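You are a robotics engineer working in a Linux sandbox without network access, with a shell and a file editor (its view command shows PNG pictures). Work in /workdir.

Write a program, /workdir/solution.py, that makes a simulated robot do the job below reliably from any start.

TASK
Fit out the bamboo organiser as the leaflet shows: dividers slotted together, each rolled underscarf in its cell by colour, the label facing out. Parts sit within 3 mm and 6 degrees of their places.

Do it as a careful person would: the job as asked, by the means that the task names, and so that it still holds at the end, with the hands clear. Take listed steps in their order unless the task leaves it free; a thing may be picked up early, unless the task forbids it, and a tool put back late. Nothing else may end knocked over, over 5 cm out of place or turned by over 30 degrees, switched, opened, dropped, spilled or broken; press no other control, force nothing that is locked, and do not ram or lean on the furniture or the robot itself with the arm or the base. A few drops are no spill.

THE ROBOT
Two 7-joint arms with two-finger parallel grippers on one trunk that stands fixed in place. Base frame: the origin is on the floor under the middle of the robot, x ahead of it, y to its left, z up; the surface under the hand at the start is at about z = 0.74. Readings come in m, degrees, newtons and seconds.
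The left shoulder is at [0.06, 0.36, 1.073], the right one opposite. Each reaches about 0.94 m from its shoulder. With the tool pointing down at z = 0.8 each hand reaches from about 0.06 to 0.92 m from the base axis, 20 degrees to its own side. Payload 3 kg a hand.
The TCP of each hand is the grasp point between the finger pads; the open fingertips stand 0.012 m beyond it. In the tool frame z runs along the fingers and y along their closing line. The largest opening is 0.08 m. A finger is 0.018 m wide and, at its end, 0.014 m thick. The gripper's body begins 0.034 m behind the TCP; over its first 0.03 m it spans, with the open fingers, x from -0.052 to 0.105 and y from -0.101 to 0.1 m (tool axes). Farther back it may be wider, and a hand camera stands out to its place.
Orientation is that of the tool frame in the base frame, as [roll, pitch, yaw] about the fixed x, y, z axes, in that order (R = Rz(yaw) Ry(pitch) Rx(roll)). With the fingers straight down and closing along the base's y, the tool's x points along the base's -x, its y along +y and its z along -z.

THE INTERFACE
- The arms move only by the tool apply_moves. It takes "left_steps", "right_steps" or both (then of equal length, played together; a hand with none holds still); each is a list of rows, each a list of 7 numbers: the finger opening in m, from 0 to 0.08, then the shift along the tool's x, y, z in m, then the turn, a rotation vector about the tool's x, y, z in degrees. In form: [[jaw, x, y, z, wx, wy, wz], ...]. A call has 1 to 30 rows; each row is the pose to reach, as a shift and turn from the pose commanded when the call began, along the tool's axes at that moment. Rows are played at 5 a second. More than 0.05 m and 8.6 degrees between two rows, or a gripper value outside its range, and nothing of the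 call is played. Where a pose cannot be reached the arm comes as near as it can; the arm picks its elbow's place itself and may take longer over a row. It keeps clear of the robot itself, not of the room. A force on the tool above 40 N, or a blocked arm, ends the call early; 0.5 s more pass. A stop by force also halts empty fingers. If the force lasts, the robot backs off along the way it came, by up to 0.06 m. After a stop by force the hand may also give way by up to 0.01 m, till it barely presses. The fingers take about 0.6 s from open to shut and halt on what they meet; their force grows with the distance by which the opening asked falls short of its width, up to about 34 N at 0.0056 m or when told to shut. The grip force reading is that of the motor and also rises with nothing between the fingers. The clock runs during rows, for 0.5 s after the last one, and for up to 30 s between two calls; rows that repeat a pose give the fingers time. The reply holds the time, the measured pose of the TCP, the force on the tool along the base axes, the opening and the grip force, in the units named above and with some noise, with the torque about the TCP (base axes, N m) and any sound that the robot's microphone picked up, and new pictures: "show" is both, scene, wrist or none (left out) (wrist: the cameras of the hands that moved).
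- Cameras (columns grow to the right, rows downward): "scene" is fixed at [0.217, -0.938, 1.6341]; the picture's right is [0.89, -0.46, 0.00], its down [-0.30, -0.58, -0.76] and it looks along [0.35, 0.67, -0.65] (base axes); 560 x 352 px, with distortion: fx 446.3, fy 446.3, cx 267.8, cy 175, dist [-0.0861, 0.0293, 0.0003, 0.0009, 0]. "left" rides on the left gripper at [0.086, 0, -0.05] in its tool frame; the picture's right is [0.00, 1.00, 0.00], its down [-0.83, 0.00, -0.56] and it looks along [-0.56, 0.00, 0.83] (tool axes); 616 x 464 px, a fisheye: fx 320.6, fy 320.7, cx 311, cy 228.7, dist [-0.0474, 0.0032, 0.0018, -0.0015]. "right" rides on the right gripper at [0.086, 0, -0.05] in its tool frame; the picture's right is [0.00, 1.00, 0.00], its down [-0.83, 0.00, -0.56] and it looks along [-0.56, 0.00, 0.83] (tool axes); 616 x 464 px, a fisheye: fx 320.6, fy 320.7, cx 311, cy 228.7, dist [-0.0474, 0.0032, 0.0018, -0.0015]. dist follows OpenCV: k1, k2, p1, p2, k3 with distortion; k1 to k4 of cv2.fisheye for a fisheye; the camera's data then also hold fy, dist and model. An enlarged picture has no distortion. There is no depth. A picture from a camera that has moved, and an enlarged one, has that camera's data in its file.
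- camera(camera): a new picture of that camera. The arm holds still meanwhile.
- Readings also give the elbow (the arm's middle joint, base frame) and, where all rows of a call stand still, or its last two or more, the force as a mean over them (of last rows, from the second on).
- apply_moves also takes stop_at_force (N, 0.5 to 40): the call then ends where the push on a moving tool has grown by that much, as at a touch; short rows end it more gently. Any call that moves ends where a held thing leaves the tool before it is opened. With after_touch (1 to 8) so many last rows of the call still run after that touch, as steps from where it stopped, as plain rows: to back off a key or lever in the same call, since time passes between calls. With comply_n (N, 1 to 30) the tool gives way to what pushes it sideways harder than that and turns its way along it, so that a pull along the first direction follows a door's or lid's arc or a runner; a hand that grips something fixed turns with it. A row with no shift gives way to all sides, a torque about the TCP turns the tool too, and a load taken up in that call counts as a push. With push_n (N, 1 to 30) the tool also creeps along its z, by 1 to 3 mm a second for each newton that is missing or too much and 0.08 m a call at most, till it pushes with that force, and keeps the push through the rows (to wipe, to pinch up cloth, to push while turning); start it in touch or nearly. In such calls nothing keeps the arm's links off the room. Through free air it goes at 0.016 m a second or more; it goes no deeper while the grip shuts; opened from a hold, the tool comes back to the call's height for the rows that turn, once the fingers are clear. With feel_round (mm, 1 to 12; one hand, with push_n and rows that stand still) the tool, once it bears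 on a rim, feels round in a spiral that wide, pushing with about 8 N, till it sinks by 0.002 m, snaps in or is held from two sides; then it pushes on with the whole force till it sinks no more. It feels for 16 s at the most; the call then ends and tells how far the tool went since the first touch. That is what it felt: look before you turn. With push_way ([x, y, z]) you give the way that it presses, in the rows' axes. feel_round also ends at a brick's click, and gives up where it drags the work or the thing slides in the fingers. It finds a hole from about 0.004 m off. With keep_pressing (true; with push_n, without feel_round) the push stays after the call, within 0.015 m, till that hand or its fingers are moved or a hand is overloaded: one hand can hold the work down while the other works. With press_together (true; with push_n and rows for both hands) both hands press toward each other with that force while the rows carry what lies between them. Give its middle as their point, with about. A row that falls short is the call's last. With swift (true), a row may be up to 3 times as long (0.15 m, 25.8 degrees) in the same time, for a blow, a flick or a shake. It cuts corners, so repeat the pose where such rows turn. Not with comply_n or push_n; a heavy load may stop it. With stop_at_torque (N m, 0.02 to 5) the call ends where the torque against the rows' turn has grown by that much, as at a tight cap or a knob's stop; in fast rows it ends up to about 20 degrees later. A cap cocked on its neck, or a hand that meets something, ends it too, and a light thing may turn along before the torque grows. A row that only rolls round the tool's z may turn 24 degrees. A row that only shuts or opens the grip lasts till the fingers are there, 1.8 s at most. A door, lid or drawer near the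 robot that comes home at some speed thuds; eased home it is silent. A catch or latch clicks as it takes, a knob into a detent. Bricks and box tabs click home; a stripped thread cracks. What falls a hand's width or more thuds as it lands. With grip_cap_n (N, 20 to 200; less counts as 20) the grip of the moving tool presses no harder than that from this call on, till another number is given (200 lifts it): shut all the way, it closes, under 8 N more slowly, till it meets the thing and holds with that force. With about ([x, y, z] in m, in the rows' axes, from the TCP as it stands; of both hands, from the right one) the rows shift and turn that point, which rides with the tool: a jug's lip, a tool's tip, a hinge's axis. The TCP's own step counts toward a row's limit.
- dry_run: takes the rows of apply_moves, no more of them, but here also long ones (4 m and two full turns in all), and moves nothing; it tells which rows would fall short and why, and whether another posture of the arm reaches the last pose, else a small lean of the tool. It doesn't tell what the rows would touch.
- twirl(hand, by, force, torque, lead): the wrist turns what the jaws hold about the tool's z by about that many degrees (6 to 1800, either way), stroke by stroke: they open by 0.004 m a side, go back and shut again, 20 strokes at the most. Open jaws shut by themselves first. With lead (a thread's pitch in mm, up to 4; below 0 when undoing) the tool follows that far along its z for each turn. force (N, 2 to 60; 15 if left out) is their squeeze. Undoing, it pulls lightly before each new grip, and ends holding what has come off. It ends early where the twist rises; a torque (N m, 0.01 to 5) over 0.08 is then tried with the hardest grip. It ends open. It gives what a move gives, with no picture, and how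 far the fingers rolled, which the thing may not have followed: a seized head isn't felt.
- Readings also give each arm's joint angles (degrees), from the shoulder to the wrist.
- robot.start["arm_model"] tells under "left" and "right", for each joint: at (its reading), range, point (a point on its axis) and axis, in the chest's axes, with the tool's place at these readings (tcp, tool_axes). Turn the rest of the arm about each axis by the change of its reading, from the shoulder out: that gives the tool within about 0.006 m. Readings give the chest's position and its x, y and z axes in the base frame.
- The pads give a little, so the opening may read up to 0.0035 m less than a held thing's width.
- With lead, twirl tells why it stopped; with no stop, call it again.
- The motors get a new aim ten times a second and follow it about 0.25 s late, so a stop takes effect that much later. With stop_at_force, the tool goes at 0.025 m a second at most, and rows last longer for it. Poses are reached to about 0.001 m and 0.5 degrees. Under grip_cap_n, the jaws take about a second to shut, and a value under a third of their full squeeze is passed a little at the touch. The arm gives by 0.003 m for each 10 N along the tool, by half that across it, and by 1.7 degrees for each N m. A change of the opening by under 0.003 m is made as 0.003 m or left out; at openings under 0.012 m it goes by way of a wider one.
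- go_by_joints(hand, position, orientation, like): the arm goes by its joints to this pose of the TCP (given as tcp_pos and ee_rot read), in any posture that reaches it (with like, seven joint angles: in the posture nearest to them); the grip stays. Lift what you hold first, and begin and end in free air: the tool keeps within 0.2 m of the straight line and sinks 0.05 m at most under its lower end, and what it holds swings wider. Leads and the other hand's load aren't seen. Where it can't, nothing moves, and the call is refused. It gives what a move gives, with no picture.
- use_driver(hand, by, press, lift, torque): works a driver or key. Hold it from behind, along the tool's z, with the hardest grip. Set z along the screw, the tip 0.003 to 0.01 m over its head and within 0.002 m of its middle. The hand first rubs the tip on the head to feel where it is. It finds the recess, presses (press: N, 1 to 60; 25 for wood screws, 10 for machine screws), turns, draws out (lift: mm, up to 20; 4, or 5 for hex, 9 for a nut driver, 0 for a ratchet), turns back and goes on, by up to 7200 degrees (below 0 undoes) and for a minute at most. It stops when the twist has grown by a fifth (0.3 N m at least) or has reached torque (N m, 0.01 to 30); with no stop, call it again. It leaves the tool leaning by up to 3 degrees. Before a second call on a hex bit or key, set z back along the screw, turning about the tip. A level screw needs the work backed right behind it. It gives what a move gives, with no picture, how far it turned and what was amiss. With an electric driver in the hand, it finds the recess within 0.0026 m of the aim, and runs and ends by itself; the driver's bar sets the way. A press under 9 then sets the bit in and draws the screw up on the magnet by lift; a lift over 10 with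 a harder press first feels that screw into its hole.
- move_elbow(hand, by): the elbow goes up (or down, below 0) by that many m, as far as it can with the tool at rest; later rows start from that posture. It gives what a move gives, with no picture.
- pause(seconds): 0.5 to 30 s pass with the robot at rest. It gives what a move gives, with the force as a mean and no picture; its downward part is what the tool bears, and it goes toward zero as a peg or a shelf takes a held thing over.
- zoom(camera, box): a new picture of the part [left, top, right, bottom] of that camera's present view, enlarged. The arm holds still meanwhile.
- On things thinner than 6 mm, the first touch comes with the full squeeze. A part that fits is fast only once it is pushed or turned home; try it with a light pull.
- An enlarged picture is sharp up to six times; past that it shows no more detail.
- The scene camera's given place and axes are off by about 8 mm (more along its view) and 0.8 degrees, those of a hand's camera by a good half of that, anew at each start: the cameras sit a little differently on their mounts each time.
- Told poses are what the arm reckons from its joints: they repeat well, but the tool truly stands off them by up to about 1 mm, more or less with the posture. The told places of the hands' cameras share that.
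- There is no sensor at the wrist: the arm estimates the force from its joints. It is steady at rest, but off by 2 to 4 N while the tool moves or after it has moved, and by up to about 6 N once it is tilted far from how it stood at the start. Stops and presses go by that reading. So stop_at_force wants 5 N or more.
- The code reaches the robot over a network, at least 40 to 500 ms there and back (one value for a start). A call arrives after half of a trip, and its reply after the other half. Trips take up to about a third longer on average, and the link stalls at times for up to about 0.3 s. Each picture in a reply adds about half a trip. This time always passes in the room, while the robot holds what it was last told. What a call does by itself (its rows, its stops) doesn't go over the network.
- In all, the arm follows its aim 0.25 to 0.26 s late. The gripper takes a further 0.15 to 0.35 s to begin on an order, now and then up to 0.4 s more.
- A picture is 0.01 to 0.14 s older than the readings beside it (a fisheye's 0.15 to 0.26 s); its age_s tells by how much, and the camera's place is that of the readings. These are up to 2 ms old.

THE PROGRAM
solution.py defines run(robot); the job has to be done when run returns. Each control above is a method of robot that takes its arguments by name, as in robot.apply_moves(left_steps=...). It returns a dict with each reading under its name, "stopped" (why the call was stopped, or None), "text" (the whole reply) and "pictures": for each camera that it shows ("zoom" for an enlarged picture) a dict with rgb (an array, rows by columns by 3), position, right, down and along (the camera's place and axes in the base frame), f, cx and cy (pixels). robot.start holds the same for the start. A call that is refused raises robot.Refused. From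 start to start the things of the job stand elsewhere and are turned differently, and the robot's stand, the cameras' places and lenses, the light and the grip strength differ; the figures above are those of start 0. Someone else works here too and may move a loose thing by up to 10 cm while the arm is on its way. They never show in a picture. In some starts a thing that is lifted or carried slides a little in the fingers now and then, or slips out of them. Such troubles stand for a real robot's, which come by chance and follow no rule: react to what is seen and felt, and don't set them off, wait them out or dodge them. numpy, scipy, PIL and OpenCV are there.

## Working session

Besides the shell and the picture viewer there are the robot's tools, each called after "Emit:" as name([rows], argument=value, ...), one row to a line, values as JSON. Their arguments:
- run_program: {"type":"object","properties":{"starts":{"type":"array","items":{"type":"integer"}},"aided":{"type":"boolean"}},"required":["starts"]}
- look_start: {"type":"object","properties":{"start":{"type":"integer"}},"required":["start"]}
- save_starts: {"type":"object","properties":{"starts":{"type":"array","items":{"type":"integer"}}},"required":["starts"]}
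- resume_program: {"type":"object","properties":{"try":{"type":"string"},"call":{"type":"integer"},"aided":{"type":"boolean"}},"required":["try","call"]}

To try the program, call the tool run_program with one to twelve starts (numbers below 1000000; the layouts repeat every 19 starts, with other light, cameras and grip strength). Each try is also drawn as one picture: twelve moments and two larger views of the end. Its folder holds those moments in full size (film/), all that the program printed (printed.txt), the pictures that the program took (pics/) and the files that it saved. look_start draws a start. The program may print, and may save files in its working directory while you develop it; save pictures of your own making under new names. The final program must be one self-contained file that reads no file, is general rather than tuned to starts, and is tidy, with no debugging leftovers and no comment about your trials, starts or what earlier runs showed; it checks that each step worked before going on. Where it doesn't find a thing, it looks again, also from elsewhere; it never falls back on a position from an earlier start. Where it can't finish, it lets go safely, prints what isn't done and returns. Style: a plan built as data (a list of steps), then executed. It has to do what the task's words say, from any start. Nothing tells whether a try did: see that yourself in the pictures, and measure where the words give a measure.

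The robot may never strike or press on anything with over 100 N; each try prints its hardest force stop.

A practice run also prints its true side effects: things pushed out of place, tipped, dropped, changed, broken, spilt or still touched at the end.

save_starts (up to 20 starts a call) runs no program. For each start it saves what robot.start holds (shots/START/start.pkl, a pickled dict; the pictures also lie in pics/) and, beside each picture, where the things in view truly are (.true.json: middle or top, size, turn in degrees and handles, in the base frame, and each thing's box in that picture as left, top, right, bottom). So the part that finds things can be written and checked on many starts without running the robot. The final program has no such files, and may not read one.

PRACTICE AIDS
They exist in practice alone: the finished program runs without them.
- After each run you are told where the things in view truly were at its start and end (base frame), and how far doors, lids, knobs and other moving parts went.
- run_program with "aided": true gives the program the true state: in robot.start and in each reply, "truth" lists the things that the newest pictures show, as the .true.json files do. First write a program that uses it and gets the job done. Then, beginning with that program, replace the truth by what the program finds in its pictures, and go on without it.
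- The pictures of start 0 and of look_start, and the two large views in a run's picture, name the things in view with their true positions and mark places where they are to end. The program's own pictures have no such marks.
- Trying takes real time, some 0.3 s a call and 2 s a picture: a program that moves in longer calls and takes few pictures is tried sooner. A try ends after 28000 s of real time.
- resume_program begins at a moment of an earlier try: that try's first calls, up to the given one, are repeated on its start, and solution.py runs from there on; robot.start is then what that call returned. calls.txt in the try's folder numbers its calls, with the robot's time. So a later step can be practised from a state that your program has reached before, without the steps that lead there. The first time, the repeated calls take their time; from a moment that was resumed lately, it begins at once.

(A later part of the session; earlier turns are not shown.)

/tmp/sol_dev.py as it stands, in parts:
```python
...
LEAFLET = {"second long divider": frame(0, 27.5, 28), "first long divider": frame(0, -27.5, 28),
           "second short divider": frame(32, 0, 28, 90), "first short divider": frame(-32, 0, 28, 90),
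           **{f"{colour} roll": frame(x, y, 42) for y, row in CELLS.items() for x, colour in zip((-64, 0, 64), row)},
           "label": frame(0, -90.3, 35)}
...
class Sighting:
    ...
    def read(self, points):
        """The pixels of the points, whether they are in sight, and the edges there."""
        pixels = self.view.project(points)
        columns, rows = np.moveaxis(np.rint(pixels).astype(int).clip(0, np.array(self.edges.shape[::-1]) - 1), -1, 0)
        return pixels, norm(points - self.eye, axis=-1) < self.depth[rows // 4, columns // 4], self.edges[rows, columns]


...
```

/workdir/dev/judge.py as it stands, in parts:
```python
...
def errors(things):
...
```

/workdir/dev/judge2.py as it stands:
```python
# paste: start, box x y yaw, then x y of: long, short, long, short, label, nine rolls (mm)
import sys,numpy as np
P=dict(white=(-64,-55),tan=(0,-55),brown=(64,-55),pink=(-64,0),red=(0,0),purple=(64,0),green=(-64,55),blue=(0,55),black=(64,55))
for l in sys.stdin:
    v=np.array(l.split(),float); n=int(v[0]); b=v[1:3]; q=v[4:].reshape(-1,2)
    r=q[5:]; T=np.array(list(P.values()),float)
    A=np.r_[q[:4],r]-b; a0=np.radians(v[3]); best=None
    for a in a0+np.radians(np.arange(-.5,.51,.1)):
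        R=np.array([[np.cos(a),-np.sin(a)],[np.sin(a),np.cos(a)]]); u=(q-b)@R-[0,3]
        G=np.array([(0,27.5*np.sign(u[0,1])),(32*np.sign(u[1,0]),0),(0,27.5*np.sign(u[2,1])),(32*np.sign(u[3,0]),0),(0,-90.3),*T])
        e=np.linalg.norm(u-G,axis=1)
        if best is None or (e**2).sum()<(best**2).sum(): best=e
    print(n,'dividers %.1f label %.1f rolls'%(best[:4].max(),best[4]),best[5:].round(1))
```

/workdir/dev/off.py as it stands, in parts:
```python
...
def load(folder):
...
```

View /tmp/m.png

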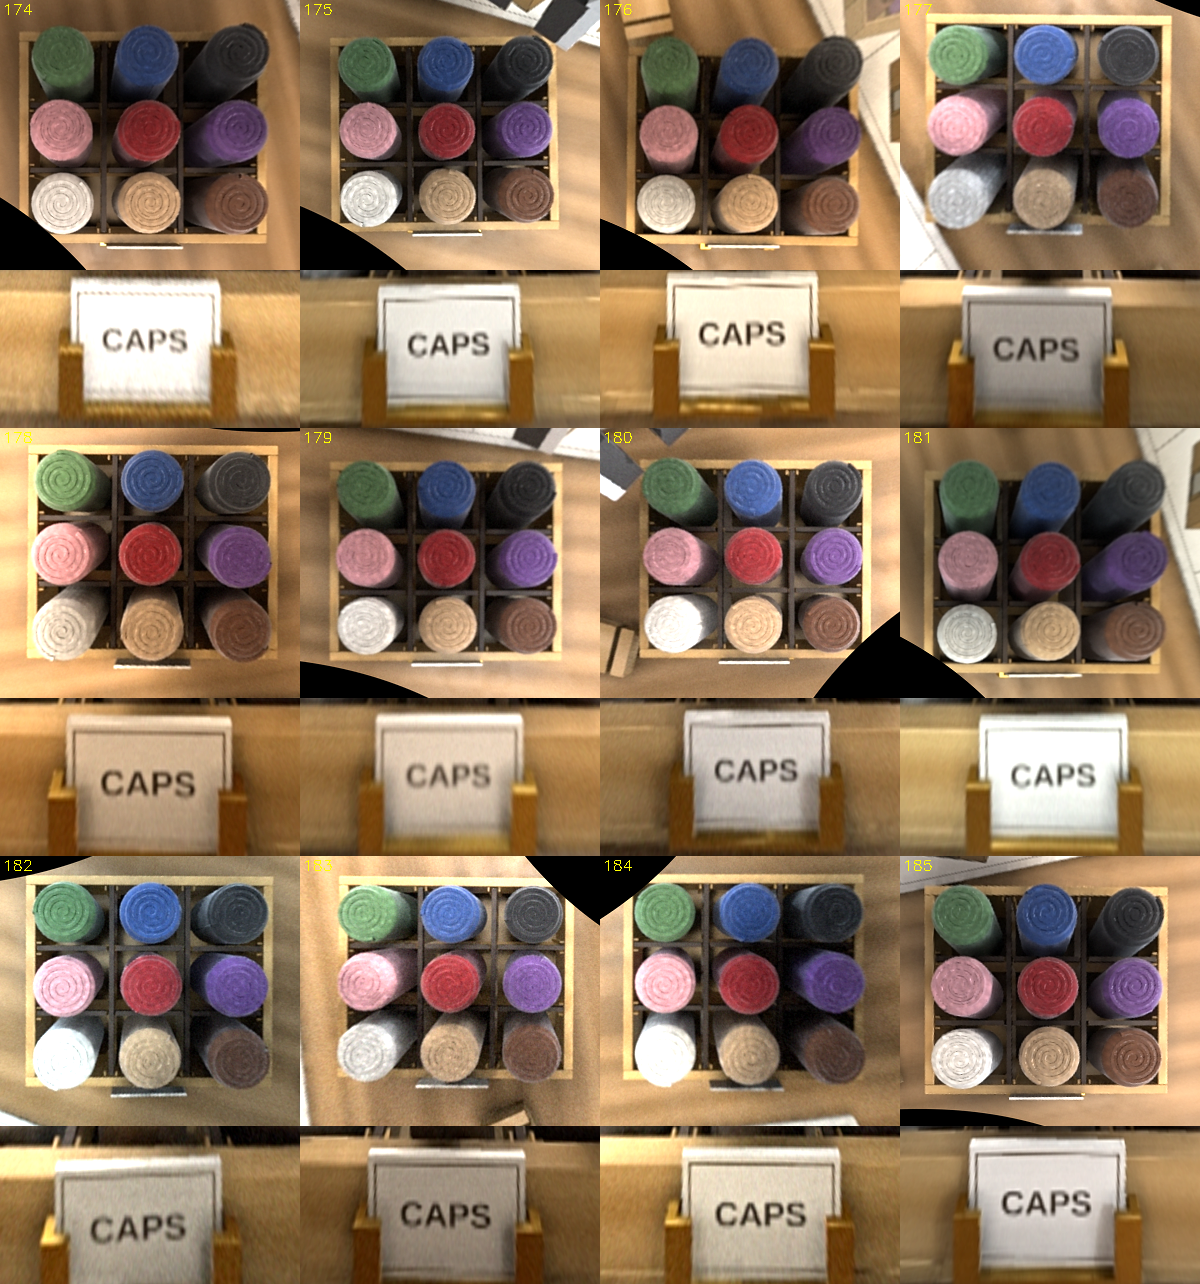

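Emit:
run_program(starts=[186,187,188,189,190,191,192,193,194,195,196,197])

```text
start 186: the program ran to its end; ended at 620 s after 268 calls; force stops 0; side effects: none; picture: runs/060_start186/film.png
truly, at the start (base frame, m): bamboo organiser middle [0.672, 0.076, 0.765], turned 172.0 degrees; long divider middle [0.593, 0.394, 0.765], turned 38.0 degrees; short divider middle [0.639, 0.334, 0.765], turned 38.0 degrees; long divider middle [0.616, 0.364, 0.765], turned 38.0 degrees; short divider middle [0.662, 0.304, 0.765], turned 38.0 degrees; label card middle [0.685, 0.274, 0.768], turned 38.0 degrees; rolled underscarf middle [0.626, -0.23, 0.774], turned 114.0 degrees; rolled underscarf middle [0.788, -0.306, 0.774], turned 118.0 degrees; rolled underscarf middle [0.52, -0.097, 0.774], turned -5.0 degrees; rolled underscarf middle [0.751, -0.098, 0.774], turned 77.0 degrees; rolled underscarf middle [0.381, -0.163, 0.774], turned 164.0 degrees; rolled underscarf middle [0.622, -0.076, 0.774], turned -55.0 degrees; rolled underscarf middle [0.456, -0.195, 0.774], turned 106.0 degrees; rolled underscarf middle [0.667, -0.318, 0.774], turned -4.0 degrees; rolled underscarf middle [0.811, -0.232, 0.774], turned 78.0 degrees; short arm middle [0.574, -0.415, 0.754], turned 0.0 degrees
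truly, at the end (base frame, m): bamboo organiser middle [0.675, 0.069, 0.765], turned 172.0 degrees; long divider middle [0.678, 0.094, 0.768], turned -8.0 degrees; short divider middle [0.706, 0.063, 0.768], turned -98.0 degrees; long divider middle [0.671, 0.04, 0.768], turned -8.0 degrees; short divider middle [0.643, 0.072, 0.768], turned -98.0 degrees; label card middle [0.687, 0.156, 0.775], turned 172.0 degrees; rolled underscarf middle [0.746, 0.111, 0.782], turned -34.0 degrees; rolled underscarf middle [0.682, 0.121, 0.782], turned 160.0 degrees; rolled underscarf middle [0.618, 0.131, 0.782], turned 17.0 degrees; rolled underscarf middle [0.738, 0.058, 0.782], turned 78.0 degrees; rolled underscarf middle [0.675, 0.066, 0.782], turned -177.0 degrees; rolled underscarf middle [0.611, 0.074, 0.782], turned -72.0 degrees; rolled underscarf middle [0.73, 0.003, 0.782], turned 128.0 degrees; rolled underscarf middle [0.667, 0.012, 0.782], turned 38.0 degrees; rolled underscarf middle [0.605, 0.021, 0.782], turned 69.0 degrees
fit the red roll: the red roll is not where it was
All parts are seen to sit in their places.

start 187: the program ran to its end; ended at 863 s after 366 calls; force stops 0; side effects: none; picture: runs/060_start187/film.png
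truly, at the start (base frame, m): bamboo organiser middle [0.685, 0.165, 0.765], turned 25.0 degrees; long divider middle [0.727, 0.513, 0.765], turned -18.0 degrees; short divider middle [0.704, 0.441, 0.765], turned -18.0 degrees; long divider middle [0.716, 0.477, 0.765], turned -18.0 degrees; short divider middle [0.692, 0.404, 0.765], turned -18.0 degrees; label card middle [0.681, 0.368, 0.768], turned -18.0 degrees; rolled underscarf middle [0.771, -0.113, 0.774], turned 76.0 degrees; rolled underscarf middle [0.851, -0.227, 0.774], turned 129.0 degrees; rolled underscarf middle [0.623, -0.054, 0.774], turned -71.0 degrees; rolled underscarf middle [0.855, -0.06, 0.774], turned 142.0 degrees; rolled underscarf middle [0.575, -0.225, 0.774], turned -152.0 degrees; rolled underscarf middle [0.864, 0.046, 0.774], turned 92.0 degrees; rolled underscarf middle [0.496, -0.03, 0.774], turned -126.0 degrees; rolled underscarf middle [0.684, -0.135, 0.774], turned 108.0 degrees; rolled underscarf middle [0.756, -0.032, 0.774], turned -94.0 degrees; short arm middle [0.624, -0.315, 0.754], turned 0.0 degrees
truly, at the end (base frame, m): bamboo organiser middle [0.692, 0.163, 0.765], turned 25.0 degrees; long divider middle [0.703, 0.141, 0.768], turned 25.0 degrees; short divider middle [0.662, 0.152, 0.768], turned -65.0 degrees; long divider middle [0.679, 0.19, 0.768], turned 25.0 degrees; short divider middle [0.72, 0.18, 0.768], turned -65.0 degrees; label card middle [0.73, 0.084, 0.775], turned 26.0 degrees; rolled underscarf middle [0.657, 0.087, 0.782], turned 152.0 degrees; rolled underscarf middle [0.714, 0.115, 0.782], turned -165.0 degrees; rolled underscarf middle [0.773, 0.143, 0.782], turned -46.0 degrees; rolled underscarf middle [0.633, 0.138, 0.782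], turned -121.0 degrees; rolled underscarf middle [0.691, 0.167, 0.782], turned -127.0 degrees; rolled underscarf middle [0.749, 0.193, 0.782], turned -26.0 degrees; rolled underscarf middle [0.609, 0.188, 0.782], turned -126.0 degrees; rolled underscarf middle [0.667, 0.215, 0.782], turned 133.0 degrees; rolled underscarf middle [0.725, 0.242, 0.782], turned -58.0 degrees
fit the first short divider: the first short divider does not go in
fit the green roll: the green roll is no longer between the fingers
fit the purple roll: the purple roll is not seen to sit in its place
fit the brown roll: the brown roll is not seen to sit in its place
All parts are seen to sit in their places.

start 188: the program ran to its end; ended at 590 s after 269 calls; force stops 0; side effects: none; picture: runs/060_start188/film.png
truly, at the start (base frame, m): bamboo organiser middle [0.7, 0.063, 0.765], turned 2.0 degrees; long divider middle [0.66, 0.351, 0.765], turned 26.0 degrees; short divider middle [0.693, 0.283, 0.765], turned 26.0 degrees; long divider middle [0.676, 0.317, 0.765], turned 26.0 degrees; short divider middle [0.71, 0.249, 0.765], turned 26.0 degrees; label card middle [0.726, 0.215, 0.768], turned 26.0 degrees; rolled underscarf middle [0.723, -0.239, 0.774], turned 82.0 degrees; rolled underscarf middle [0.829, -0.311, 0.774], turned -95.0 degrees; rolled underscarf middle [0.513, -0.061, 0.774], turned 31.0 degrees; rolled underscarf middle [0.807, -0.091, 0.774], turned -79.0 degrees; rolled underscarf middle [0.588, -0.315, 0.774], turned -65.0 degrees; rolled underscarf middle [0.702, -0.085, 0.774], turned -53.0 degrees; rolled underscarf middle [0.642, -0.214, 0.774], turned -117.0 degrees; rolled underscarf middle [0.682, -0.336, 0.774], turned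 -78.0 degrees; rolled underscarf middle [0.867, -0.23, 0.774], turned 124.0 degrees; divider rack middle [0.693, 0.283, 0.748], turned -64.0 degrees
truly, at the end (base frame, m): bamboo organiser middle [0.702, 0.061, 0.765], turned 2.0 degrees; long divider middle [0.702, 0.036, 0.768], turned 2.0 degrees; short divider middle [0.669, 0.063, 0.768], turned -88.0 degrees; long divider middle [0.701, 0.091, 0.768], turned 2.0 degrees; short divider middle [0.734, 0.065, 0.768], turned -88.0 degrees; label card middle [0.704, -0.027, 0.775], turned 1.0 degrees; rolled underscarf middle [0.639, 0.005, 0.782], turned 124.0 degrees; rolled underscarf middle [0.703, 0.008, 0.782], turned -44.0 degrees; rolled underscarf middle [0.767, 0.011, 0.782], turned 3.0 degrees; rolled underscarf middle [0.638, 0.061, 0.782], turned -78.0 degrees; rolled underscarf middle [0.702, 0.063, 0.782], turned -13.0 degrees; rolled underscarf middle [0.766, 0.065, 0.782], turned -41.0 degrees; rolled underscarf middle [0.636, 0.117, 0.782], turned -86.0 degrees; rolled underscarf middle [0.701, 0.117, 0.782], turned 54.0 degrees; rolled underscarf middle [0.762, 0.119, 0.782], turned -154.0 degrees
fit the brown roll: the brown roll is not seen to sit in its place
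All parts are seen to sit in their places.

start 189: the program ran to its end; ended at 578 s after 250 calls; force stops 0; side effects: none; picture: runs/060_start189/film.png
truly, at the start (base frame, m): bamboo organiser middle [0.6, 0.064, 0.765], turned -98.0 degrees; long divider middle [0.686, 0.407, 0.765], turned -16.0 degrees; short divider middle [0.665, 0.334, 0.765], turned -16.0 degrees; long divider middle [0.676, 0.37, 0.765], turned -16.0 degrees; short divider middle [0.655, 0.297, 0.765], turned -16.0 degrees; label card middle [0.645, 0.261, 0.768], turned -16.0 degrees; rolled underscarf middle [0.576, -0.19, 0.774], turned 106.0 degrees; rolled underscarf middle [0.804, -0.311, 0.774], turned 98.0 degrees; rolled underscarf middle [0.474, -0.151, 0.774], turned -134.0 degrees; rolled underscarf middle [0.699, -0.1, 0.774], turned -13.0 degrees; rolled underscarf middle [0.542, -0.361, 0.774], turned -62.0 degrees; rolled underscarf middle [0.607, -0.114, 0.774], turned 65.0 degrees; rolled underscarf middle [0.327, -0.102, 0.774], turned 171.0 degrees; rolled underscarf middle [0.615, -0.314, 0.774], turned -14.0 degrees; rolled underscarf middle [0.672, -0.191, 0.774], turned 103.0 degrees; short arm middle [0.524, -0.415, 0.754], turned 0.0 degrees
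truly, at the end (base frame, m): bamboo organiser middle [0.603, 0.058, 0.765], turned -97.0 degrees; long divider middle [0.579, 0.061, 0.768], turned -97.0 degrees; short divider middle [0.61, 0.09, 0.768], turned -7.0 degrees; long divider middle [0.633, 0.055, 0.768], turned -97.0 degrees; short divider middle [0.602, 0.026, 0.768], turned -7.0 degrees; label card middle [0.516, 0.069, 0.775], turned -97.0 degrees; rolled underscarf middle [0.559, 0.127, 0.782], turned 119.0 degrees; rolled underscarf middle [0.551, 0.065, 0.782], turned 101.0 degrees; rolled underscarf middle [0.543, -0.001, 0.782], turned -130.0 degrees; rolled underscarf middle [0.613, 0.121, 0.782], turned 39.0 degrees; rolled underscarf middle [0.606, 0.057, 0.782], turned -29.0 degrees; rolled underscarf middle [0.598, -0.006, 0.782], turned 48.0 degrees; rolled underscarf middle [0.668, 0.114, 0.782], turned -146.0 degrees; rolled underscarf middle [0.66, 0.051, 0.782], turned 49.0 degrees; rolled underscarf middle [0.652, -0.013, 0.782], turned 146.0 degrees; short arm middle [0.524, -0.415, 0.754], turned 0.0 degrees
All parts are seen to sit in their places.

start 190: the program ran to its end; ended at 586 s after 250 calls; force stops 0; side effects: none; picture: runs/060_start190/film.png
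truly, at the start (base frame, m): bamboo organiser middle [0.65, 0.07, 0.765], turned 163.0 degrees; long divider middle [0.574, 0.408, 0.765], turned -3.0 degrees; short divider middle [0.57, 0.332, 0.765], turned -3.0 degrees; long divider middle [0.572, 0.37, 0.765], turned -3.0 degrees; short divider middle [0.568, 0.294, 0.765], turned -3.0 degrees; label card middle [0.566, 0.256, 0.768], turned -3.0 degrees; rolled underscarf middle [0.617, -0.222, 0.774], turned 69.0 degrees; rolled underscarf middle [0.884, -0.284, 0.774], turned -144.0 degrees; rolled underscarf middle [0.457, -0.083, 0.774], turned -155.0 degrees; rolled underscarf middle [0.754, -0.133, 0.774], turned -22.0 degrees; rolled underscarf middle [0.39, -0.292, 0.774], turned 158.0 degrees; rolled underscarf middle [0.663, -0.108, 0.774], turned -28.0 degrees; rolled underscarf middle [0.427, -0.163, 0.774], turned -180.0 degrees; rolled underscarf middle [0.577, -0.298, 0.774], turned 164.0 degrees; rolled underscarf middle [0.574, -0.147, 0.774], turned 79.0 degrees; short arm middle [0.524, -0.415, 0.754], turned 0.0 degrees
truly, at the end (base frame, m): bamboo organiser middle [0.653, 0.064, 0.765], turned 163.0 degrees; long divider middle [0.66, 0.088, 0.768], turned -17.0 degrees; short divider middle [0.682, 0.053, 0.768], turned -107.0 degrees; long divider middle [0.643, 0.035, 0.768], turned -17.0 degrees; short divider middle [0.621, 0.071, 0.768], turned -108.0 degrees; label card middle [0.679, 0.147, 0.775], turned 162.0 degrees; rolled underscarf middle [0.729, 0.095, 0.782], turned 92.0 degrees; rolled underscarf middle [0.668, 0.114, 0.782], turned -111.0 degrees; rolled underscarf middle [0.607, 0.133, 0.782], turned -72.0 degrees; rolled underscarf middle [0.713, 0.043,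 0.782], turned 50.0 degrees; rolled underscarf middle [0.652, 0.061, 0.782], turned -99.0 degrees; rolled underscarf middle [0.591, 0.08, 0.782], turned -66.0 degrees; rolled underscarf middle [0.696, -0.01, 0.782], turned -177.0 degrees; rolled underscarf middle [0.636, 0.009, 0.782], turned 177.0 degrees; rolled underscarf middle [0.574, 0.028, 0.782], turned 131.0 degrees; short arm middle [0.524, -0.415, 0.754], turned 0.0 degrees
All parts are seen to sit in their places.

start 191: the program ran to its end; ended at 552 s after 263 calls; force stops 0; side effects: none; picture: runs/060_start191/film.png
truly, at the start (base frame, m): bamboo organiser middle [0.572, 0.044, 0.765], turned -8.0 degrees; long divider middle [0.586, 0.351, 0.765], turned 28.0 degrees; short divider middle [0.621, 0.284, 0.765], turned 28.0 degrees; long divider middle [0.604, 0.317, 0.765], turned 28.0 degrees; short divider middle [0.639, 0.25, 0.765], turned 28.0 degrees; label card middle [0.657, 0.217, 0.768], turned 28.0 degrees; rolled underscarf middle [0.659, -0.216, 0.774], turned 97.0 degrees; rolled underscarf middle [0.757, -0.242, 0.774], turned 52.0 degrees; rolled underscarf middle [0.466, -0.114, 0.774], turned -78.0 degrees; rolled underscarf middle [0.737, 0.068, 0.774], turned 160.0 degrees; rolled underscarf middle [0.559, -0.34, 0.774], turned 2.0 degrees; rolled underscarf middle [0.751, -0.126, 0.774], turned 52.0 degrees; rolled underscarf middle [0.501, -0.192, 0.774], turned 7.0 degrees; rolled underscarf middle [0.708, -0.326, 0.774], turned 59.0 degrees; rolled underscarf middle [0.883, -0.183, 0.774], turned 112.0 degrees; divider rack middle [0.621, 0.284, 0.748], turned -62.0 degrees
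truly, at the end (base frame, m): bamboo organiser middle [0.575, 0.039, 0.765], turned -8.0 degrees; long divider middle [0.571, 0.015, 0.768], turned -8.0 degrees; short divider middle [0.544, 0.047, 0.768], turned -98.0 degrees; long divider middle [0.58, 0.07, 0.768], turned -8.0 degrees; short divider middle [0.607, 0.038, 0.768], turned -98.0 degrees; label card middle [0.563, -0.047, 0.775], turned -8.0 degrees; rolled underscarf middle [0.503, -0.004, 0.782], turned 128.0 degrees; rolled underscarf middle [0.566, -0.011, 0.782], turned 84.0 degrees; rolled underscarf middle [0.63, -0.022, 0.782], turned -77.0 degrees; rolled underscarf middle [0.512, 0.052, 0.782], turned 122.0 degrees; rolled underscarf middle [0.576, 0.042, 0.782], turned 43.0 degrees; rolled underscarf middle [0.638, 0.033, 0.782], turned 74.0 degrees; rolled underscarf middle [0.52, 0.106, 0.782], turned 69.0 degrees; rolled underscarf middle [0.584, 0.098, 0.782], turned 90.0 degrees; rolled underscarf middle [0.646, 0.087, 0.782], turned 43.0 degrees
fit the tan roll: the tan roll is not seen to sit in its place
All parts are seen to sit in their places.

start 192: the program ran to its end; ended at 630 s after 274 calls; force stops 0; side effects: none; picture: runs/060_start192/film.png
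truly, at the start (base frame, m): bamboo organiser middle [0.71, 0.11, 0.765], turned -41.0 degrees; long divider middle [0.724, 0.463, 0.765], turned -8.0 degrees; short divider middle [0.713, 0.388, 0.765], turned -8.0 degrees; long divider middle [0.719, 0.426, 0.765], turned -8.0 degrees; short divider middle [0.708, 0.35, 0.765], turned -8.0 degrees; label card middle [0.703, 0.313, 0.768], turned -8.0 degrees; rolled underscarf middle [0.708, -0.186, 0.774], turned 77.0 degrees; rolled underscarf middle [0.846, -0.276, 0.774], turned 139.0 degrees; rolled underscarf middle [0.509, 0.012, 0.774], turned -163.0 degrees; rolled underscarf middle [0.79, -0.085, 0.774], turned -116.0 degrees; rolled underscarf middle [0.594, -0.228, 0.774], turned 140.0 degrees; rolled underscarf middle [0.662, -0.112, 0.774], turned 64.0 degrees; rolled underscarf middle [0.468, -0.086, 0.774], turned 60.0 degrees; rolled underscarf middle [0.683, -0.284, 0.774], turned -69.0 degrees; rolled underscarf middle [0.81, -0.18, 0.774], turned 82.0 degrees; divider rack middle [0.713, 0.388, 0.748], turned -98.0 degrees
truly, at the end (base frame, m): bamboo organiser middle [0.717, 0.108, 0.765], turned -41.0 degrees; long divider middle [0.701, 0.09, 0.768], turned -41.0 degrees; short divider middle [0.695, 0.131, 0.768], turned 49.0 degrees; long divider middle [0.737, 0.131, 0.768], turned -41.0 degrees; short divider middle [0.743, 0.089, 0.768], turned 49.0 degrees; label card middle [0.661, 0.042, 0.775], turned -41.0 degrees; rolled underscarf middle [0.635, 0.111, 0.782], turned 106.0 degrees; rolled underscarf middle [0.684, 0.07, 0.782], turned 138.0 degrees; rolled underscarf middle [0.733, 0.027, 0.782], turned -134.0 degrees; rolled underscarf middle [0.671, 0.152, 0.782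], turned -87.0 degrees; rolled underscarf middle [0.719, 0.109, 0.782], turned -141.0 degrees; rolled underscarf middle [0.767, 0.068, 0.782], turned 113.0 degrees; rolled underscarf middle [0.707, 0.194, 0.782], turned 99.0 degrees; rolled underscarf middle [0.754, 0.151, 0.782], turned 10.0 degrees; rolled underscarf middle [0.803, 0.11, 0.782], turned 131.0 degrees
All parts are seen to sit in their places.

start 193: the program ran to its end; ended at 591 s after 252 calls; force stops 0; side effects: none; picture: runs/060_start193/film.png
truly, at the start (base frame, m): bamboo organiser middle [0.665, 0.054, 0.765], turned -14.0 degrees; long divider middle [0.681, 0.4, 0.765], turned 20.0 degrees; short divider middle [0.708, 0.329, 0.765], turned 20.0 degrees; long divider middle [0.695, 0.364, 0.765], turned 20.0 degrees; short divider middle [0.721, 0.293, 0.765], turned 20.0 degrees; label card middle [0.734, 0.257, 0.768], turned 20.0 degrees; rolled underscarf middle [0.684, -0.253, 0.774], turned 77.0 degrees; rolled underscarf middle [0.764, -0.357, 0.774], turned 82.0 degrees; rolled underscarf middle [0.565, -0.164, 0.774], turned 165.0 degrees; rolled underscarf middle [0.8, -0.136, 0.774], turned -132.0 degrees; rolled underscarf middle [0.569, -0.347, 0.774], turned 73.0 degrees; rolled underscarf middle [0.656, -0.127, 0.774], turned 2.0 degrees; rolled underscarf middle [0.569, -0.242, 0.774], turned -19.0 degrees; rolled underscarf middle [0.658, -0.349, 0.774], turned 1.0 degrees; rolled underscarf middle [0.796, -0.231, 0.774], turned 110.0 degrees; divider rack middle [0.708, 0.329, 0.748], turned -70.0 degrees
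truly, at the end (base frame, m): bamboo organiser middle [0.666, 0.049, 0.765], turned -14.0 degrees; long divider middle [0.66, 0.026, 0.768], turned -14.0 degrees; short divider middle [0.636, 0.06, 0.768], turned -104.0 degrees; long divider middle [0.673, 0.079, 0.768], turned -14.0 degrees; short divider middle [0.698, 0.045, 0.768], turned -104.0 degrees; label card middle [0.645, -0.036, 0.775], turned -14.0 degrees; rolled underscarf middle [0.591, 0.013, 0.782], turned 113.0 degrees; rolled underscarf middle [0.653, -0.002, 0.782], turned 118.0 degrees; rolled underscarf middle [0.715, -0.017, 0.782], turned -179.0 degrees; rolled underscarf middle [0.604, 0.068, 0.782], turned -126.0 degrees; rolled underscarf middle [0.667, 0.052, 0.782], turned 109.0 degrees; rolled underscarf middle [0.729, 0.036, 0.782], turned 19.0 degrees; rolled underscarf middle [0.618, 0.121, 0.782], turned -42.0 degrees; rolled underscarf middle [0.68, 0.105, 0.782], turned 17.0 degrees; rolled underscarf middle [0.742, 0.09, 0.782], turned -169.0 degrees
All parts are seen to sit in their places.

start 194: the program ran to its end; ended at 606 s after 265 calls; force stops 0; side effects: none; picture: runs/060_start194/film.png
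truly, at the start (base frame, m): bamboo organiser middle [0.707, 0.126, 0.765], turned -76.0 degrees; long divider middle [0.661, 0.429, 0.765], turned -22.0 degrees; short divider middle [0.632, 0.359, 0.765], turned -22.0 degrees; long divider middle [0.647, 0.394, 0.765], turned -22.0 degrees; short divider middle [0.618, 0.324, 0.765], turned -22.0 degrees; label card middle [0.603, 0.289, 0.768], turned -22.0 degrees; rolled underscarf middle [0.631, -0.13, 0.774], turned -92.0 degrees; rolled underscarf middle [0.825, -0.272, 0.774], turned 155.0 degrees; rolled underscarf middle [0.466, -0.021, 0.774], turned 97.0 degrees; rolled underscarf middle [0.787, -0.064, 0.774], turned -155.0 degrees; rolled underscarf middle [0.638, -0.295, 0.774], turned -114.0 degrees; rolled underscarf middle [0.63, -0.045, 0.774], turned -132.0 degrees; rolled underscarf middle [0.5, -0.141, 0.774], turned 128.0 degrees; rolled underscarf middle [0.722, -0.252, 0.774], turned 85.0 degrees; rolled underscarf middle [0.78, -0.137, 0.774], turned 91.0 degrees; short arm middle [0.624, -0.365, 0.754], turned 0.0 degrees
truly, at the end (base frame, m): bamboo organiser middle [0.713, 0.121, 0.765], turned -75.0 degrees; long divider middle [0.688, 0.115, 0.768], turned -75.0 degrees; short divider middle [0.707, 0.153, 0.768], turned 15.0 degrees; long divider middle [0.742, 0.129, 0.768], turned -75.0 degrees; short divider middle [0.723, 0.091, 0.768], turned 14.0 degrees; label card middle [0.628, 0.099, 0.775], turned -75.0 degrees; rolled underscarf middle [0.646, 0.17, 0.782], turned -68.0 degrees; rolled underscarf middle [0.663, 0.107, 0.782], turned -161.0 degrees; rolled underscarf middle [0.677, 0.046, 0.782], turned 111.0 degrees; rolled underscarf middle [0.699, 0.184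, 0.782], turned 40.0 degrees; rolled underscarf middle [0.714, 0.121, 0.782], turned -70.0 degrees; rolled underscarf middle [0.731, 0.06, 0.782], turned -77.0 degrees; rolled underscarf middle [0.752, 0.197, 0.782], turned 142.0 degrees; rolled underscarf middle [0.768, 0.137, 0.782], turned 120.0 degrees; rolled underscarf middle [0.784, 0.074, 0.782], turned 86.0 degrees
All parts are seen to sit in their places.

start 195: the program ran to its end; ended at 623 s after 282 calls; force stops 0; side effects: none; picture: runs/060_start195/film.png
truly, at the start (base frame, m): bamboo organiser middle [0.714, 0.072, 0.765], turned -24.0 degrees; long divider middle [0.725, 0.385, 0.765], turned -12.0 degrees; short divider middle [0.709, 0.311, 0.765], turned -12.0 degrees; long divider middle [0.717, 0.348, 0.765], turned -12.0 degrees; short divider middle [0.701, 0.274, 0.765], turned -12.0 degrees; label card middle [0.693, 0.237, 0.768], turned -12.0 degrees; rolled underscarf middle [0.587, -0.245, 0.774], turned 91.0 degrees; rolled underscarf middle [0.844, -0.279, 0.774], turned 155.0 degrees; rolled underscarf middle [0.412, -0.015, 0.774], turned 32.0 degrees; rolled underscarf middle [0.798, -0.103, 0.774], turned -111.0 degrees; rolled underscarf middle [0.568, -0.342, 0.774], turned -134.0 degrees; rolled underscarf middle [0.655, -0.138, 0.774], turned -50.0 degrees; rolled underscarf middle [0.508, -0.16, 0.774], turned -33.0 degrees; rolled underscarf middle [0.715, -0.29, 0.774], turned 27.0 degrees; rolled underscarf middle [0.753, -0.183, 0.774], turned 141.0 degrees; divider rack middle [0.709, 0.311, 0.748], turned -102.0 degrees
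truly, at the end (base frame, m): bamboo organiser middle [0.715, 0.065, 0.765], turned -25.0 degrees; long divider middle [0.704, 0.043, 0.768], turned -25.0 degrees; short divider middle [0.687, 0.081, 0.768], turned -115.0 degrees; long divider middle [0.727, 0.092, 0.768], turned -25.0 degrees; short divider middle [0.745, 0.054, 0.768], turned -115.0 degrees; label card middle [0.678, -0.014, 0.775], turned -25.0 degrees; rolled underscarf middle [0.634, 0.044, 0.782], turned 113.0 degrees; rolled underscarf middle [0.693, 0.016, 0.782], turned 170.0 degrees; rolled underscarf middle [0.75, -0.01, 0.782], turned 17.0 degrees; rolled underscarf middle [0.658, 0.093, 0.782], turned -43.0 degrees; rolled underscarf middle [0.715, 0.067, 0.782], turned -129.0 degrees; rolled underscarf middle [0.773, 0.039, 0.782], turned 55.0 degrees; rolled underscarf middle [0.68, 0.144, 0.782], turned -16.0 degrees; rolled underscarf middle [0.738, 0.117, 0.782], turned 23.0 degrees; rolled underscarf middle [0.797, 0.09, 0.782], turned -154.0 degrees
fit the white roll: the white roll is no longer between the fingers
All parts are seen to sit in their places.

start 196: the program ran to its end; ended at 549 s after 251 calls; force stops 0; side effects: none; picture: runs/060_start196/film.png
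truly, at the start (base frame, m): bamboo organiser middle [0.709, 0.055, 0.765], turned 150.0 degrees; long divider middle [0.698, 0.411, 0.765], turned 8.0 degrees; short divider middle [0.708, 0.336, 0.765], turned 8.0 degrees; long divider middle [0.703, 0.374, 0.765], turned 8.0 degrees; short divider middle [0.714, 0.298, 0.765], turned 8.0 degrees; label card middle [0.719, 0.261, 0.768], turned 8.0 degrees; rolled underscarf middle [0.682, -0.215, 0.774], turned 91.0 degrees; rolled underscarf middle [0.829, -0.301, 0.774], turned -105.0 degrees; rolled underscarf middle [0.502, -0.12, 0.774], turned -92.0 degrees; rolled underscarf middle [0.776, -0.123, 0.774], turned 24.0 degrees; rolled underscarf middle [0.492, -0.225, 0.774], turned -97.0 degrees; rolled underscarf middle [0.63, -0.123, 0.774], turned -74.0 degrees; rolled underscarf middle [0.582, -0.211, 0.774], turned 20.0 degrees; rolled underscarf middle [0.605, -0.296, 0.774], turned -119.0 degrees; rolled underscarf middle [0.808, -0.197, 0.774], turned -1.0 degrees; short arm middle [0.574, -0.415, 0.754], turned 0.0 degrees
truly, at the end (base frame, m): bamboo organiser middle [0.712, 0.05, 0.765], turned 150.0 degrees; long divider middle [0.725, 0.071, 0.768], turned -30.0 degrees; short divider middle [0.739, 0.031, 0.768], turned -120.0 degrees; long divider middle [0.697, 0.023, 0.768], turned -30.0 degrees; short divider middle [0.684, 0.063, 0.768], turned -120.0 degrees; label card middle [0.757, 0.125, 0.775], turned 150.0 degrees; rolled underscarf middle [0.794, 0.062, 0.782], turned -70.0 degrees; rolled underscarf middle [0.739, 0.096, 0.782], turned -85.0 degrees; rolled underscarf middle [0.683, 0.125, 0.782], turned -22.0 degrees; rolled underscarf middle [0.766, 0.015, 0.782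], turned -46.0 degrees; rolled underscarf middle [0.711, 0.047, 0.782], turned -97.0 degrees; rolled underscarf middle [0.655, 0.079, 0.782], turned -84.0 degrees; rolled underscarf middle [0.739, -0.033, 0.782], turned -11.0 degrees; rolled underscarf middle [0.683, -0.001, 0.782], turned -109.0 degrees; rolled underscarf middle [0.628, 0.032, 0.782], turned 39.0 degrees
All parts are seen to sit in their places.

start 197: the program ran to its end; ended at 691 s after 267 calls; force stops 0; side effects: none; picture: runs/060_start197/film.png
truly, at the start (base frame, m): bamboo organiser middle [0.613, 0.15, 0.765], turned 81.0 degrees; long divider middle [0.503, 0.502, 0.765], turned -8.0 degrees; short divider middle [0.492, 0.426, 0.765], turned -8.0 degrees; long divider middle [0.498, 0.464, 0.765], turned -8.0 degrees; short divider middle [0.487, 0.389, 0.765], turned -8.0 degrees; label card middle [0.482, 0.351, 0.768], turned -8.0 degrees; rolled underscarf middle [0.584, -0.162, 0.774], turned 72.0 degrees; rolled underscarf middle [0.722, -0.26, 0.774], turned 3.0 degrees; rolled underscarf middle [0.44, -0.004, 0.774], turned -169.0 degrees; rolled underscarf middle [0.786, -0.036, 0.774], turned -118.0 degrees; rolled underscarf middle [0.505, -0.22, 0.774], turned -113.0 degrees; rolled underscarf middle [0.631, -0.069, 0.774], turned 176.0 degrees; rolled underscarf middle [0.462, -0.127, 0.774], turned -90.0 degrees; rolled underscarf middle [0.605, -0.276, 0.774], turned 176.0 degrees; rolled underscarf middle [0.769, -0.148, 0.774], turned -136.0 degrees; divider rack middle [0.492, 0.426, 0.748], turned -98.0 degrees
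truly, at the end (base frame, m): bamboo organiser middle [0.617, 0.146, 0.765], turned 81.0 degrees; long divider middle [0.641, 0.142, 0.768], turned -99.0 degrees; short divider middle [0.608, 0.115, 0.768], turned -9.0 degrees; long divider middle [0.586, 0.151, 0.768], turned -99.0 degrees; short divider middle [0.618, 0.178, 0.768], turned -9.0 degrees; label card middle [0.703, 0.133, 0.775], turned 81.0 degrees; rolled underscarf middle [0.658, 0.075, 0.782], turned 93.0 degrees; rolled underscarf middle [0.668, 0.138, 0.782], turned 24.0 degrees; rolled underscarf middle [0.679, 0.202, 0.782], turned 153.0 degrees; rolled underscarf middle [0.604, 0.084, 0.782], turned -117.0 degrees; rolled underscarf middle [0.614, 0.146, 0.782], turned -101.0 degrees; rolled underscarf middle [0.624, 0.209, 0.782], turned -93.0 degrees; rolled underscarf middle [0.55, 0.093, 0.782], turned -119.0 degrees; rolled underscarf middle [0.558, 0.156, 0.782], turned -140.0 degrees; rolled underscarf middle [0.569, 0.218, 0.782], turned -104.0 degrees; short arm middle [0.524, -0.359, 0.754], turned 0.0 degrees
fit the white roll: the white roll is no longer between the fingers
All parts are seen to sit in their places.
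```

```bash
cd /workdir/dev && python judge2.py <<'E'
186 675 69 172 678 94 706 63 671 40 643 72 687 156 746 111 682 121 618 131 738 58 675 66 611 74 730 3 667 12 605 21
187 692 163 25 703 141 662 152 679 190 720 180 730 84 657 87 714 115 773 143 633 138 691 167 749 193 609 188 667 215 725 242
188 702 61 2 702 36 669 63 701 91 734 65 704 -27 639 5 703 8 767 11 638 61 702 63 766 65 636 117 701 117 762 119
189 603 58 -97 579 61 610 90 633 55 602 26 516 69 559 127 551 65 543 -1 613 121 606 57 598 -6 668 114 660 51 652 -13
190 653 64 163 660 88 682 53 643 35 621 71 679 147 729 95 668 114 607 133 713 43 652 61 591 80 696 -10 636 9 574 28
191 575 39 -8 571 15 544 47 580 70 607 38 563 -47 503 -4 566 -11 630 -22 512 52 576 42 638 33 520 106 584 98 646 87
192 717 108 -41 701 90 695 131 737 131 743 89 661 42 635 111 684 70 733 27 671 152 719 109 767 68 707 194 754 151 803 110
193 666 49 -14 660 26 636 60 673 79 698 45 645 -36 591 13 653 -2 715 -17 604 68 667 52 729 36 618 121 680 105 742 90
194 713 121 -75 688 115 707 153 742 129 723 91 628 99 646 170 663 107 677 46 699 184 714 121 731 60 752 197 768 137 784 74
195 715 65 -25 704 43 687 81 727 92 745 54 678 -14 634 44 693 16 750 -10 658 93 715 67 773 39 680 144 738 117 797 90
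196 712 50 150 725 71 739 31 697 23 684 63 757 125 794 62 739 96 683 125 766 15 711 47 655 79 739 -33 683 -1 628 32
197 617 146 81 641 142 608 115 586 151 618 178 703 133 658 75 668 138 679 202 604 84 614 146 624 209 550 93 558 156 569 218
E
cd /workdir; python dev/endviews.py <<'E'
060_start186 675 69 172
060_start187 692 163 25
060_start188 702 61 2
060_start189 603 58 -97
060_start190 653 64 163
060_start191 575 39 -8
060_start192 717 108 -41
060_start193 666 49 -14
060_start194 713 121 -75
060_start195 715 65 -25
060_start196 712 50 150
060_start197 617 146 81
E
cmp solution.py /tmp/final_059.py && cmp solution.py runs/060_start197/solution.py && echo same; grep -nE "open\(|np\.load|pickle|imwrite|truth|import os" solution.py
```

```text
186 dividers 1.6 label 0.5 rolls [0.8 0.5 1.9 0.8 0.4 0.8 0.5 0.5 1.5]
187 dividers 0.7 label 0.5 rolls [1.6 1.1 1.  0.2 1.3 0.6 0.3 0.4 0.9]
188 dividers 0.9 label 0.9 rolls [2.2 1.2 0.5 1.1 1.  0.9 0.3 2.1 2.9]
189 dividers 0.8 label 0.5 rolls [0.9 0.8 1.9 0.8 0.6 0.2 0.6 0.6 0.9]
190 dividers 1.5 label 0.4 rolls [0.6 0.5 0.5 0.8 0.2 0.1 1.  0.4 0.9]
191 dividers 1.0 label 1.0 rolls [1.4 1.9 0.6 0.6 0.6 0.9 0.3 1.7 0.9]
192 dividers 0.5 label 1.0 rolls [0.7 1.7 1.5 0.5 1.3 0.6 0.6 1.3 0.4]
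193 dividers 0.9 label 0.3 rolls [1.1 0.7 0.5 0.9 0.3 0.5 0.2 0.3 0.2]
194 dividers 1.3 label 0.5 rolls [0.6 0.9 1.8 0.8 2.  1.1 1.1 1.8 1.3]
195 dividers 1.1 label 0.3 rolls [1.3 1.8 1.5 1.7 1.5 2.2 1.5 1.5 0.8]
196 dividers 1.3 label 1.2 rolls [0.9 1.4 2.1 0.3 0.7 0.6 1.1 0.9 0.5]
197 dividers 1.0 label 0.7 rolls [0.5 0.4 1.1 0.7 0.5 0.7 1.2 1.9 0.8]
same
```

View /tmp/m.png

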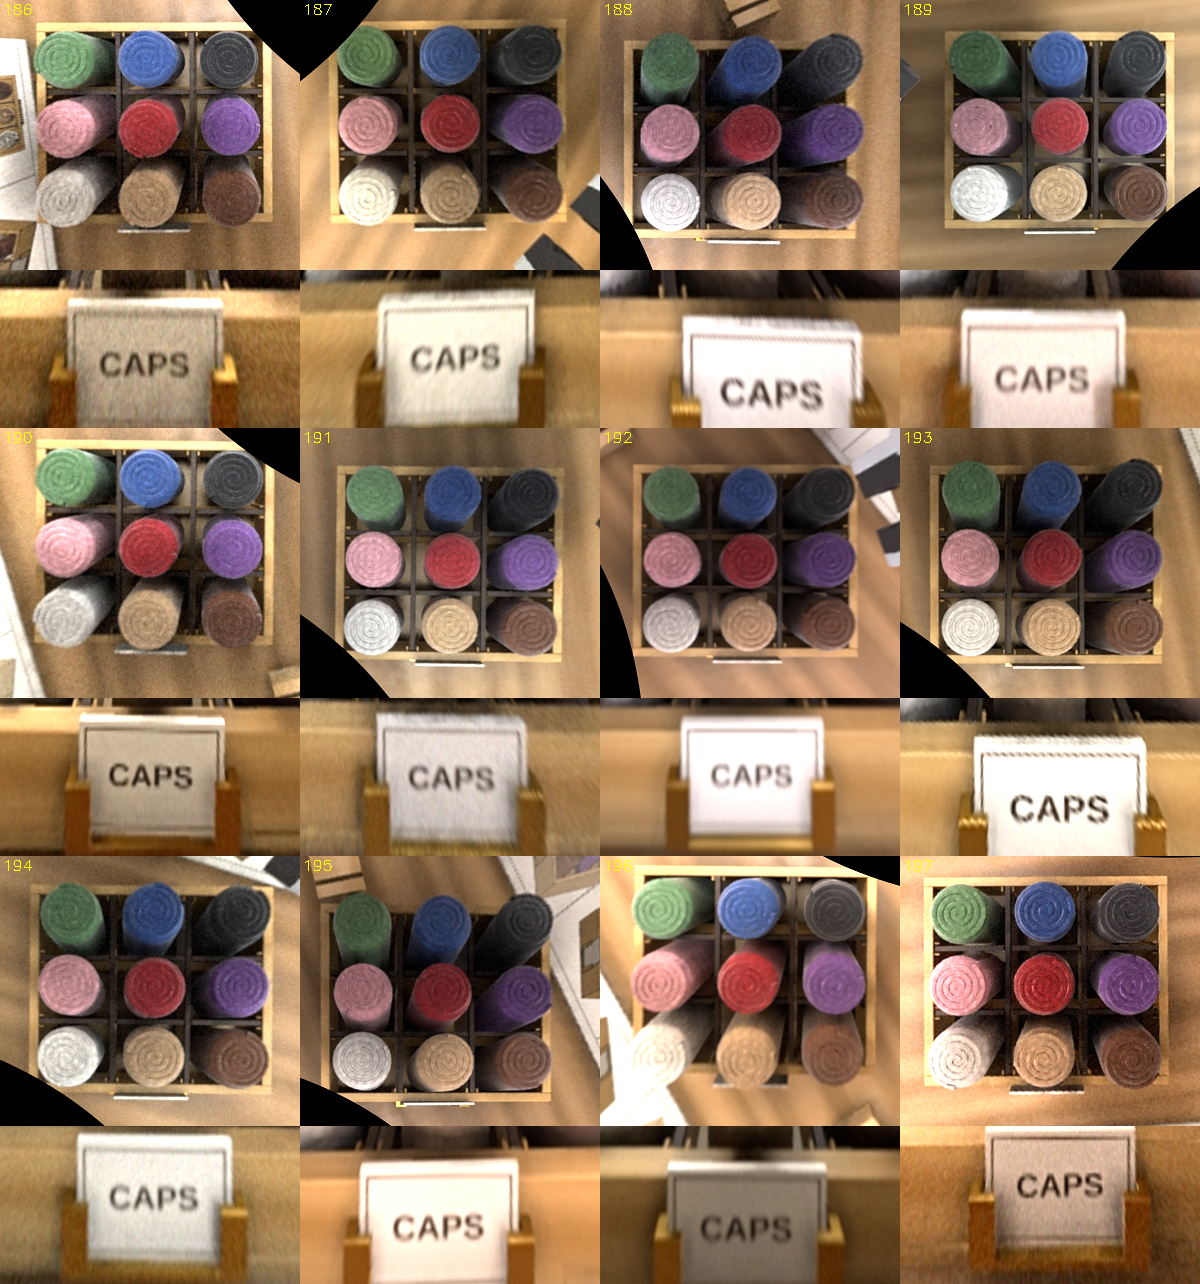

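```bash
cd /workdir; grep -n "note(" src/*.py | head -40; cat dev/judge.py; grep -n "sits" runs/058_start162/printed.txt | tail -32 | cut -c1-170
```

```text
src/f_search.py:123:        note("cand", *[(round(float(s), 3), numbers(p).round().tolist()) for s, p in sorted(found, key=lambda f: -f[0])[:1]], scores[order[0]].round(2))
src/g_table.py:119:        note("rack", [(round(r.support, 2), numbers(p)[[0, 1, 3]].round().tolist()) for p, r in trials])
src/g_table.py:186:        note("check", part.name, round(result.support, 2), result.count, error.round(1))
src/g_table.py:255:        note("found", thing.name, numbers(thing.pose).round(1), thing.sure)
# errors of the parts against their places, from the newest truth in an aided log
from off import *
def errors(things):
    box=tpose([t for t in things if 'bamboo' in t['name']][0]); out=[]
    for name,place in LEAFLET.items():
        w='rolled' if 'roll' in name else 'long' if 'long' in name else 'short divider' if 'short' in name else 'label'
        c=[t for t in things if w in t['name']]; G=box@place
        if not c: out.append((name,None)); continue
        t=min(c,key=lambda t:norm(np.array(t['centre'])*1000-G[:3,3]))
        out.append((name,transform(inv(box),np.array(t['centre'])*1000)-place[:3,3],t.get('tilt',0)))
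    return out
if __name__=='__main__':
  for f in sys.argv[1:]:
    L=pickle.load(open(f+'/log.pkl','rb'))
    T=[e[2]['truth'] for e in L if e[2].get('truth') and e[2].get('pictures')]
    T=max(T[-3:][::-1],key=len)
    print(f,' '.join('%s %s'%(e[0].split()[-2 if 'roll' in e[0] else 0][:3],'-' if e[1] is None else '%.1f,%.1f'%tuple(e[1][:2])+('!' if norm(e[1])>2.4 else '')) for e in errors(T)))
```

```bash
cd /workdir; grep -n "check" runs/058_start162/printed.txt | tail -32 | cut -c1-150; cat > dev/t60.py <<'E'
from judge import *
import glob,re
rows=[]
for f in sorted(glob.glob('../runs/05[0-8]_*')):
    try: txt=open(f+'/printed.txt').read()
    except: continue
    if 'All parts are seen' not in txt: continue
    L=pickle.load(open(f+'/log.pkl','rb'))
    T=[e[2]['truth'] for e in L if e[2].get('truth') and e[2].get('pictures')]
    if not T: continue
    T=max(T[-3:][::-1],key=len)
    E={e[0]:e[1] for e in errors(T)}
    for name in LEAFLET:
        if 'roll' not in name or E[name] is None: continue
        m=re.findall(r'check %s [\d.]+ \d+ \[([^\]]*)\]'%name,txt)
        if len(m)<2: continue
        a=[np.array(x.replace(',',' ').split(),float)[:2] for x in m]
        rows.append((f[-3:],name,*E[name][:2],*a[-1],*a[-2]))
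A=np.array([r[2:] for r in rows]); print(len(A))
print('truth sd',A[:,:2].std(0),A[:,:2].mean(0)); print('inspect sd',A[:,2:4].std(0),A[:,2:4].mean(0)); print('first sd',A[:,4:].std(0))
print('truth-inspect',(A[:,:2]-A[:,2:4]).std(0),(A[:,:2]-A[:,2:4]).mean(0)); print('truth-first',(A[:,:2]-A[:,4:]).std(0)); print('inspect-first',(A[:,2:4]-A[:,4:]).std(0))
for k in (0,2,4): print(np.sort(norm(A[:,k:k+2],axis=1))[::-1][:12].round(1))
for i in np.argsort(-norm(A[:,:2],axis=1))[:8]: print(rows[i][:2],A[i].round(1))
E
cd dev; python t60.py
```

```text
0Traceback (most recent call last):
  File "/workdir/dev/t60.py", line 20, in <module>
    print('truth sd',A[:,:2].std(0),A[:,:2].mean(0)); print('inspect sd',A[:,2:4].std(0),A[:,2:4].mean(0)); print('first sd',A[:,4:].std(0))
                     ~^^^^^^
IndexError: too many indices for array: array is 1-dimensional, but 2 were indexed
```

```bash
cd /workdir; ls runs/058_start162 | head; tail -5 runs/058_start162/printed.txt | cut -c1-200; cat dev/wrap.py | head -60; ls -d runs/0[3-5]* | sed 's/_.*//' | uniq -c | tr '\n' ' '
```

```text
calls.txt
film
film.png
log.pkl
notes.txt
pics
printed.txt
solution.py
#264 All parts are seen to sit in their places.
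#264 cpu 25 real 409


# ======== development wrapper
import pickle, time, traceback, base64, builtins
JOB=[None]; RESUME=None
def snap(job):
    if job is None or not hasattr(job,'table'): return None
    T=job.table
    return dict(arms={a.side:(a.mount,a.tint,a.elbow_limit,a.jaw,a.held and (a.held.part.name,a.held.pose.copy(),a.held.width)) for a in job.arms},
        things={t.name:(t.pose,t.sure,t.home and t.home.name) for t in [T.box,T.rack,*T.parts.values()]},
        fix=[(f.centres,f.halves,f.directions) for f in T.fixtures], step=STEP[0])
def restore(job,s):
    T=job.table; by={t.name:t for t in [T.box,T.rack,*T.parts.values()]}
    for n,(p,su,h) in s['things'].items(): by[n].pose,by[n].sure,by[n].home=p,su,by.get(h)
    T.fixtures=[Solid(*f) for f in s['fix']]
    for a in job.arms:
        a.mount,a.tint,a.elbow_limit,a.jaw,h=s['arms'][a.side]
        a.held=h and Hold(by[h[0]],h[1],h[2])
STEP=[None]; NOTES=[]; ROBOT=[None]
def note(*a): NOTES.append('#%d '%(len(ROBOT[0].log)-1)+' '.join(map(str,a)))
class Log:
    def __init__(s, robot):
        s.robot=robot; s.start=robot.start; s.Refused=robot.Refused; s.log=[('start',{},robot.start,None)]
    def __getattr__(s, name):
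        def f(**kw):
            st=snap(JOB[0])
            try: r=getattr(s.robot,name)(**kw)
            except s.Refused as e: s.log.append((name,kw,{'refused':str(e)},st)); raise
            s.log.append((name,kw,r,st)); return r
        return f
_init=Job.__init__
def _new_init(self,robot):
    if RESUME and not robot.start.get('pictures',{}).get('left') or RESUME and not robot.start['pictures'].get('right') or RESUME and 'arm_model' not in robot.start:
        robot.start={**RESUME['start'],**robot.start,'pictures':RESUME['start']['pictures']}
    _init(self,robot); JOB[0]=self
    if RESUME: restore(self,RESUME['state']); self.views=[]
Job.__init__=_new_init
def _traced(step):
    act=step.action
    def f(*a,**k):
        STEP[0]=step.name; return act(*a,**k)
    step.action=f
for _s in PLAN: _traced(_s)
_run=run
def run(robot):
    robot=ROBOT[0]=Log(robot); global print
    print=lambda *a,**k: builtins.print('#%d'%(len(robot.log)-1),*a,**k)
    if RESUME: del PLAN[:[s.name for s in PLAN].index(RESUME['state']['step'])]
    t0=time.time()
    try: _run(robot)
    finally:
        print('cpu',round(time.process_time()),'real',round(time.time()-t0))
        open('notes.txt','w').write('\n'.join(NOTES)+'\n')
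        pickle.dump(robot.log,open('log.pkl','wb'))
      1 runs/030       6 runs/031       1 runs/032       1 runs/033       1 runs/034      10 runs/035       3 runs/036       1 runs/037       1 runs/038       1 runs/039       4 runs/040      12 runs/041       1 runs/042       1 runs/043       1 runs/044      12 runs/045      12 runs/046      10 runs/047       1 runs/048       1 runs/049       1 runs/050       5 runs/051       4 runs/052       4 runs/053       6 runs/054       4 runs/055       6 runs/056       6 runs/057      12 runs/058      12 runs/059 
```

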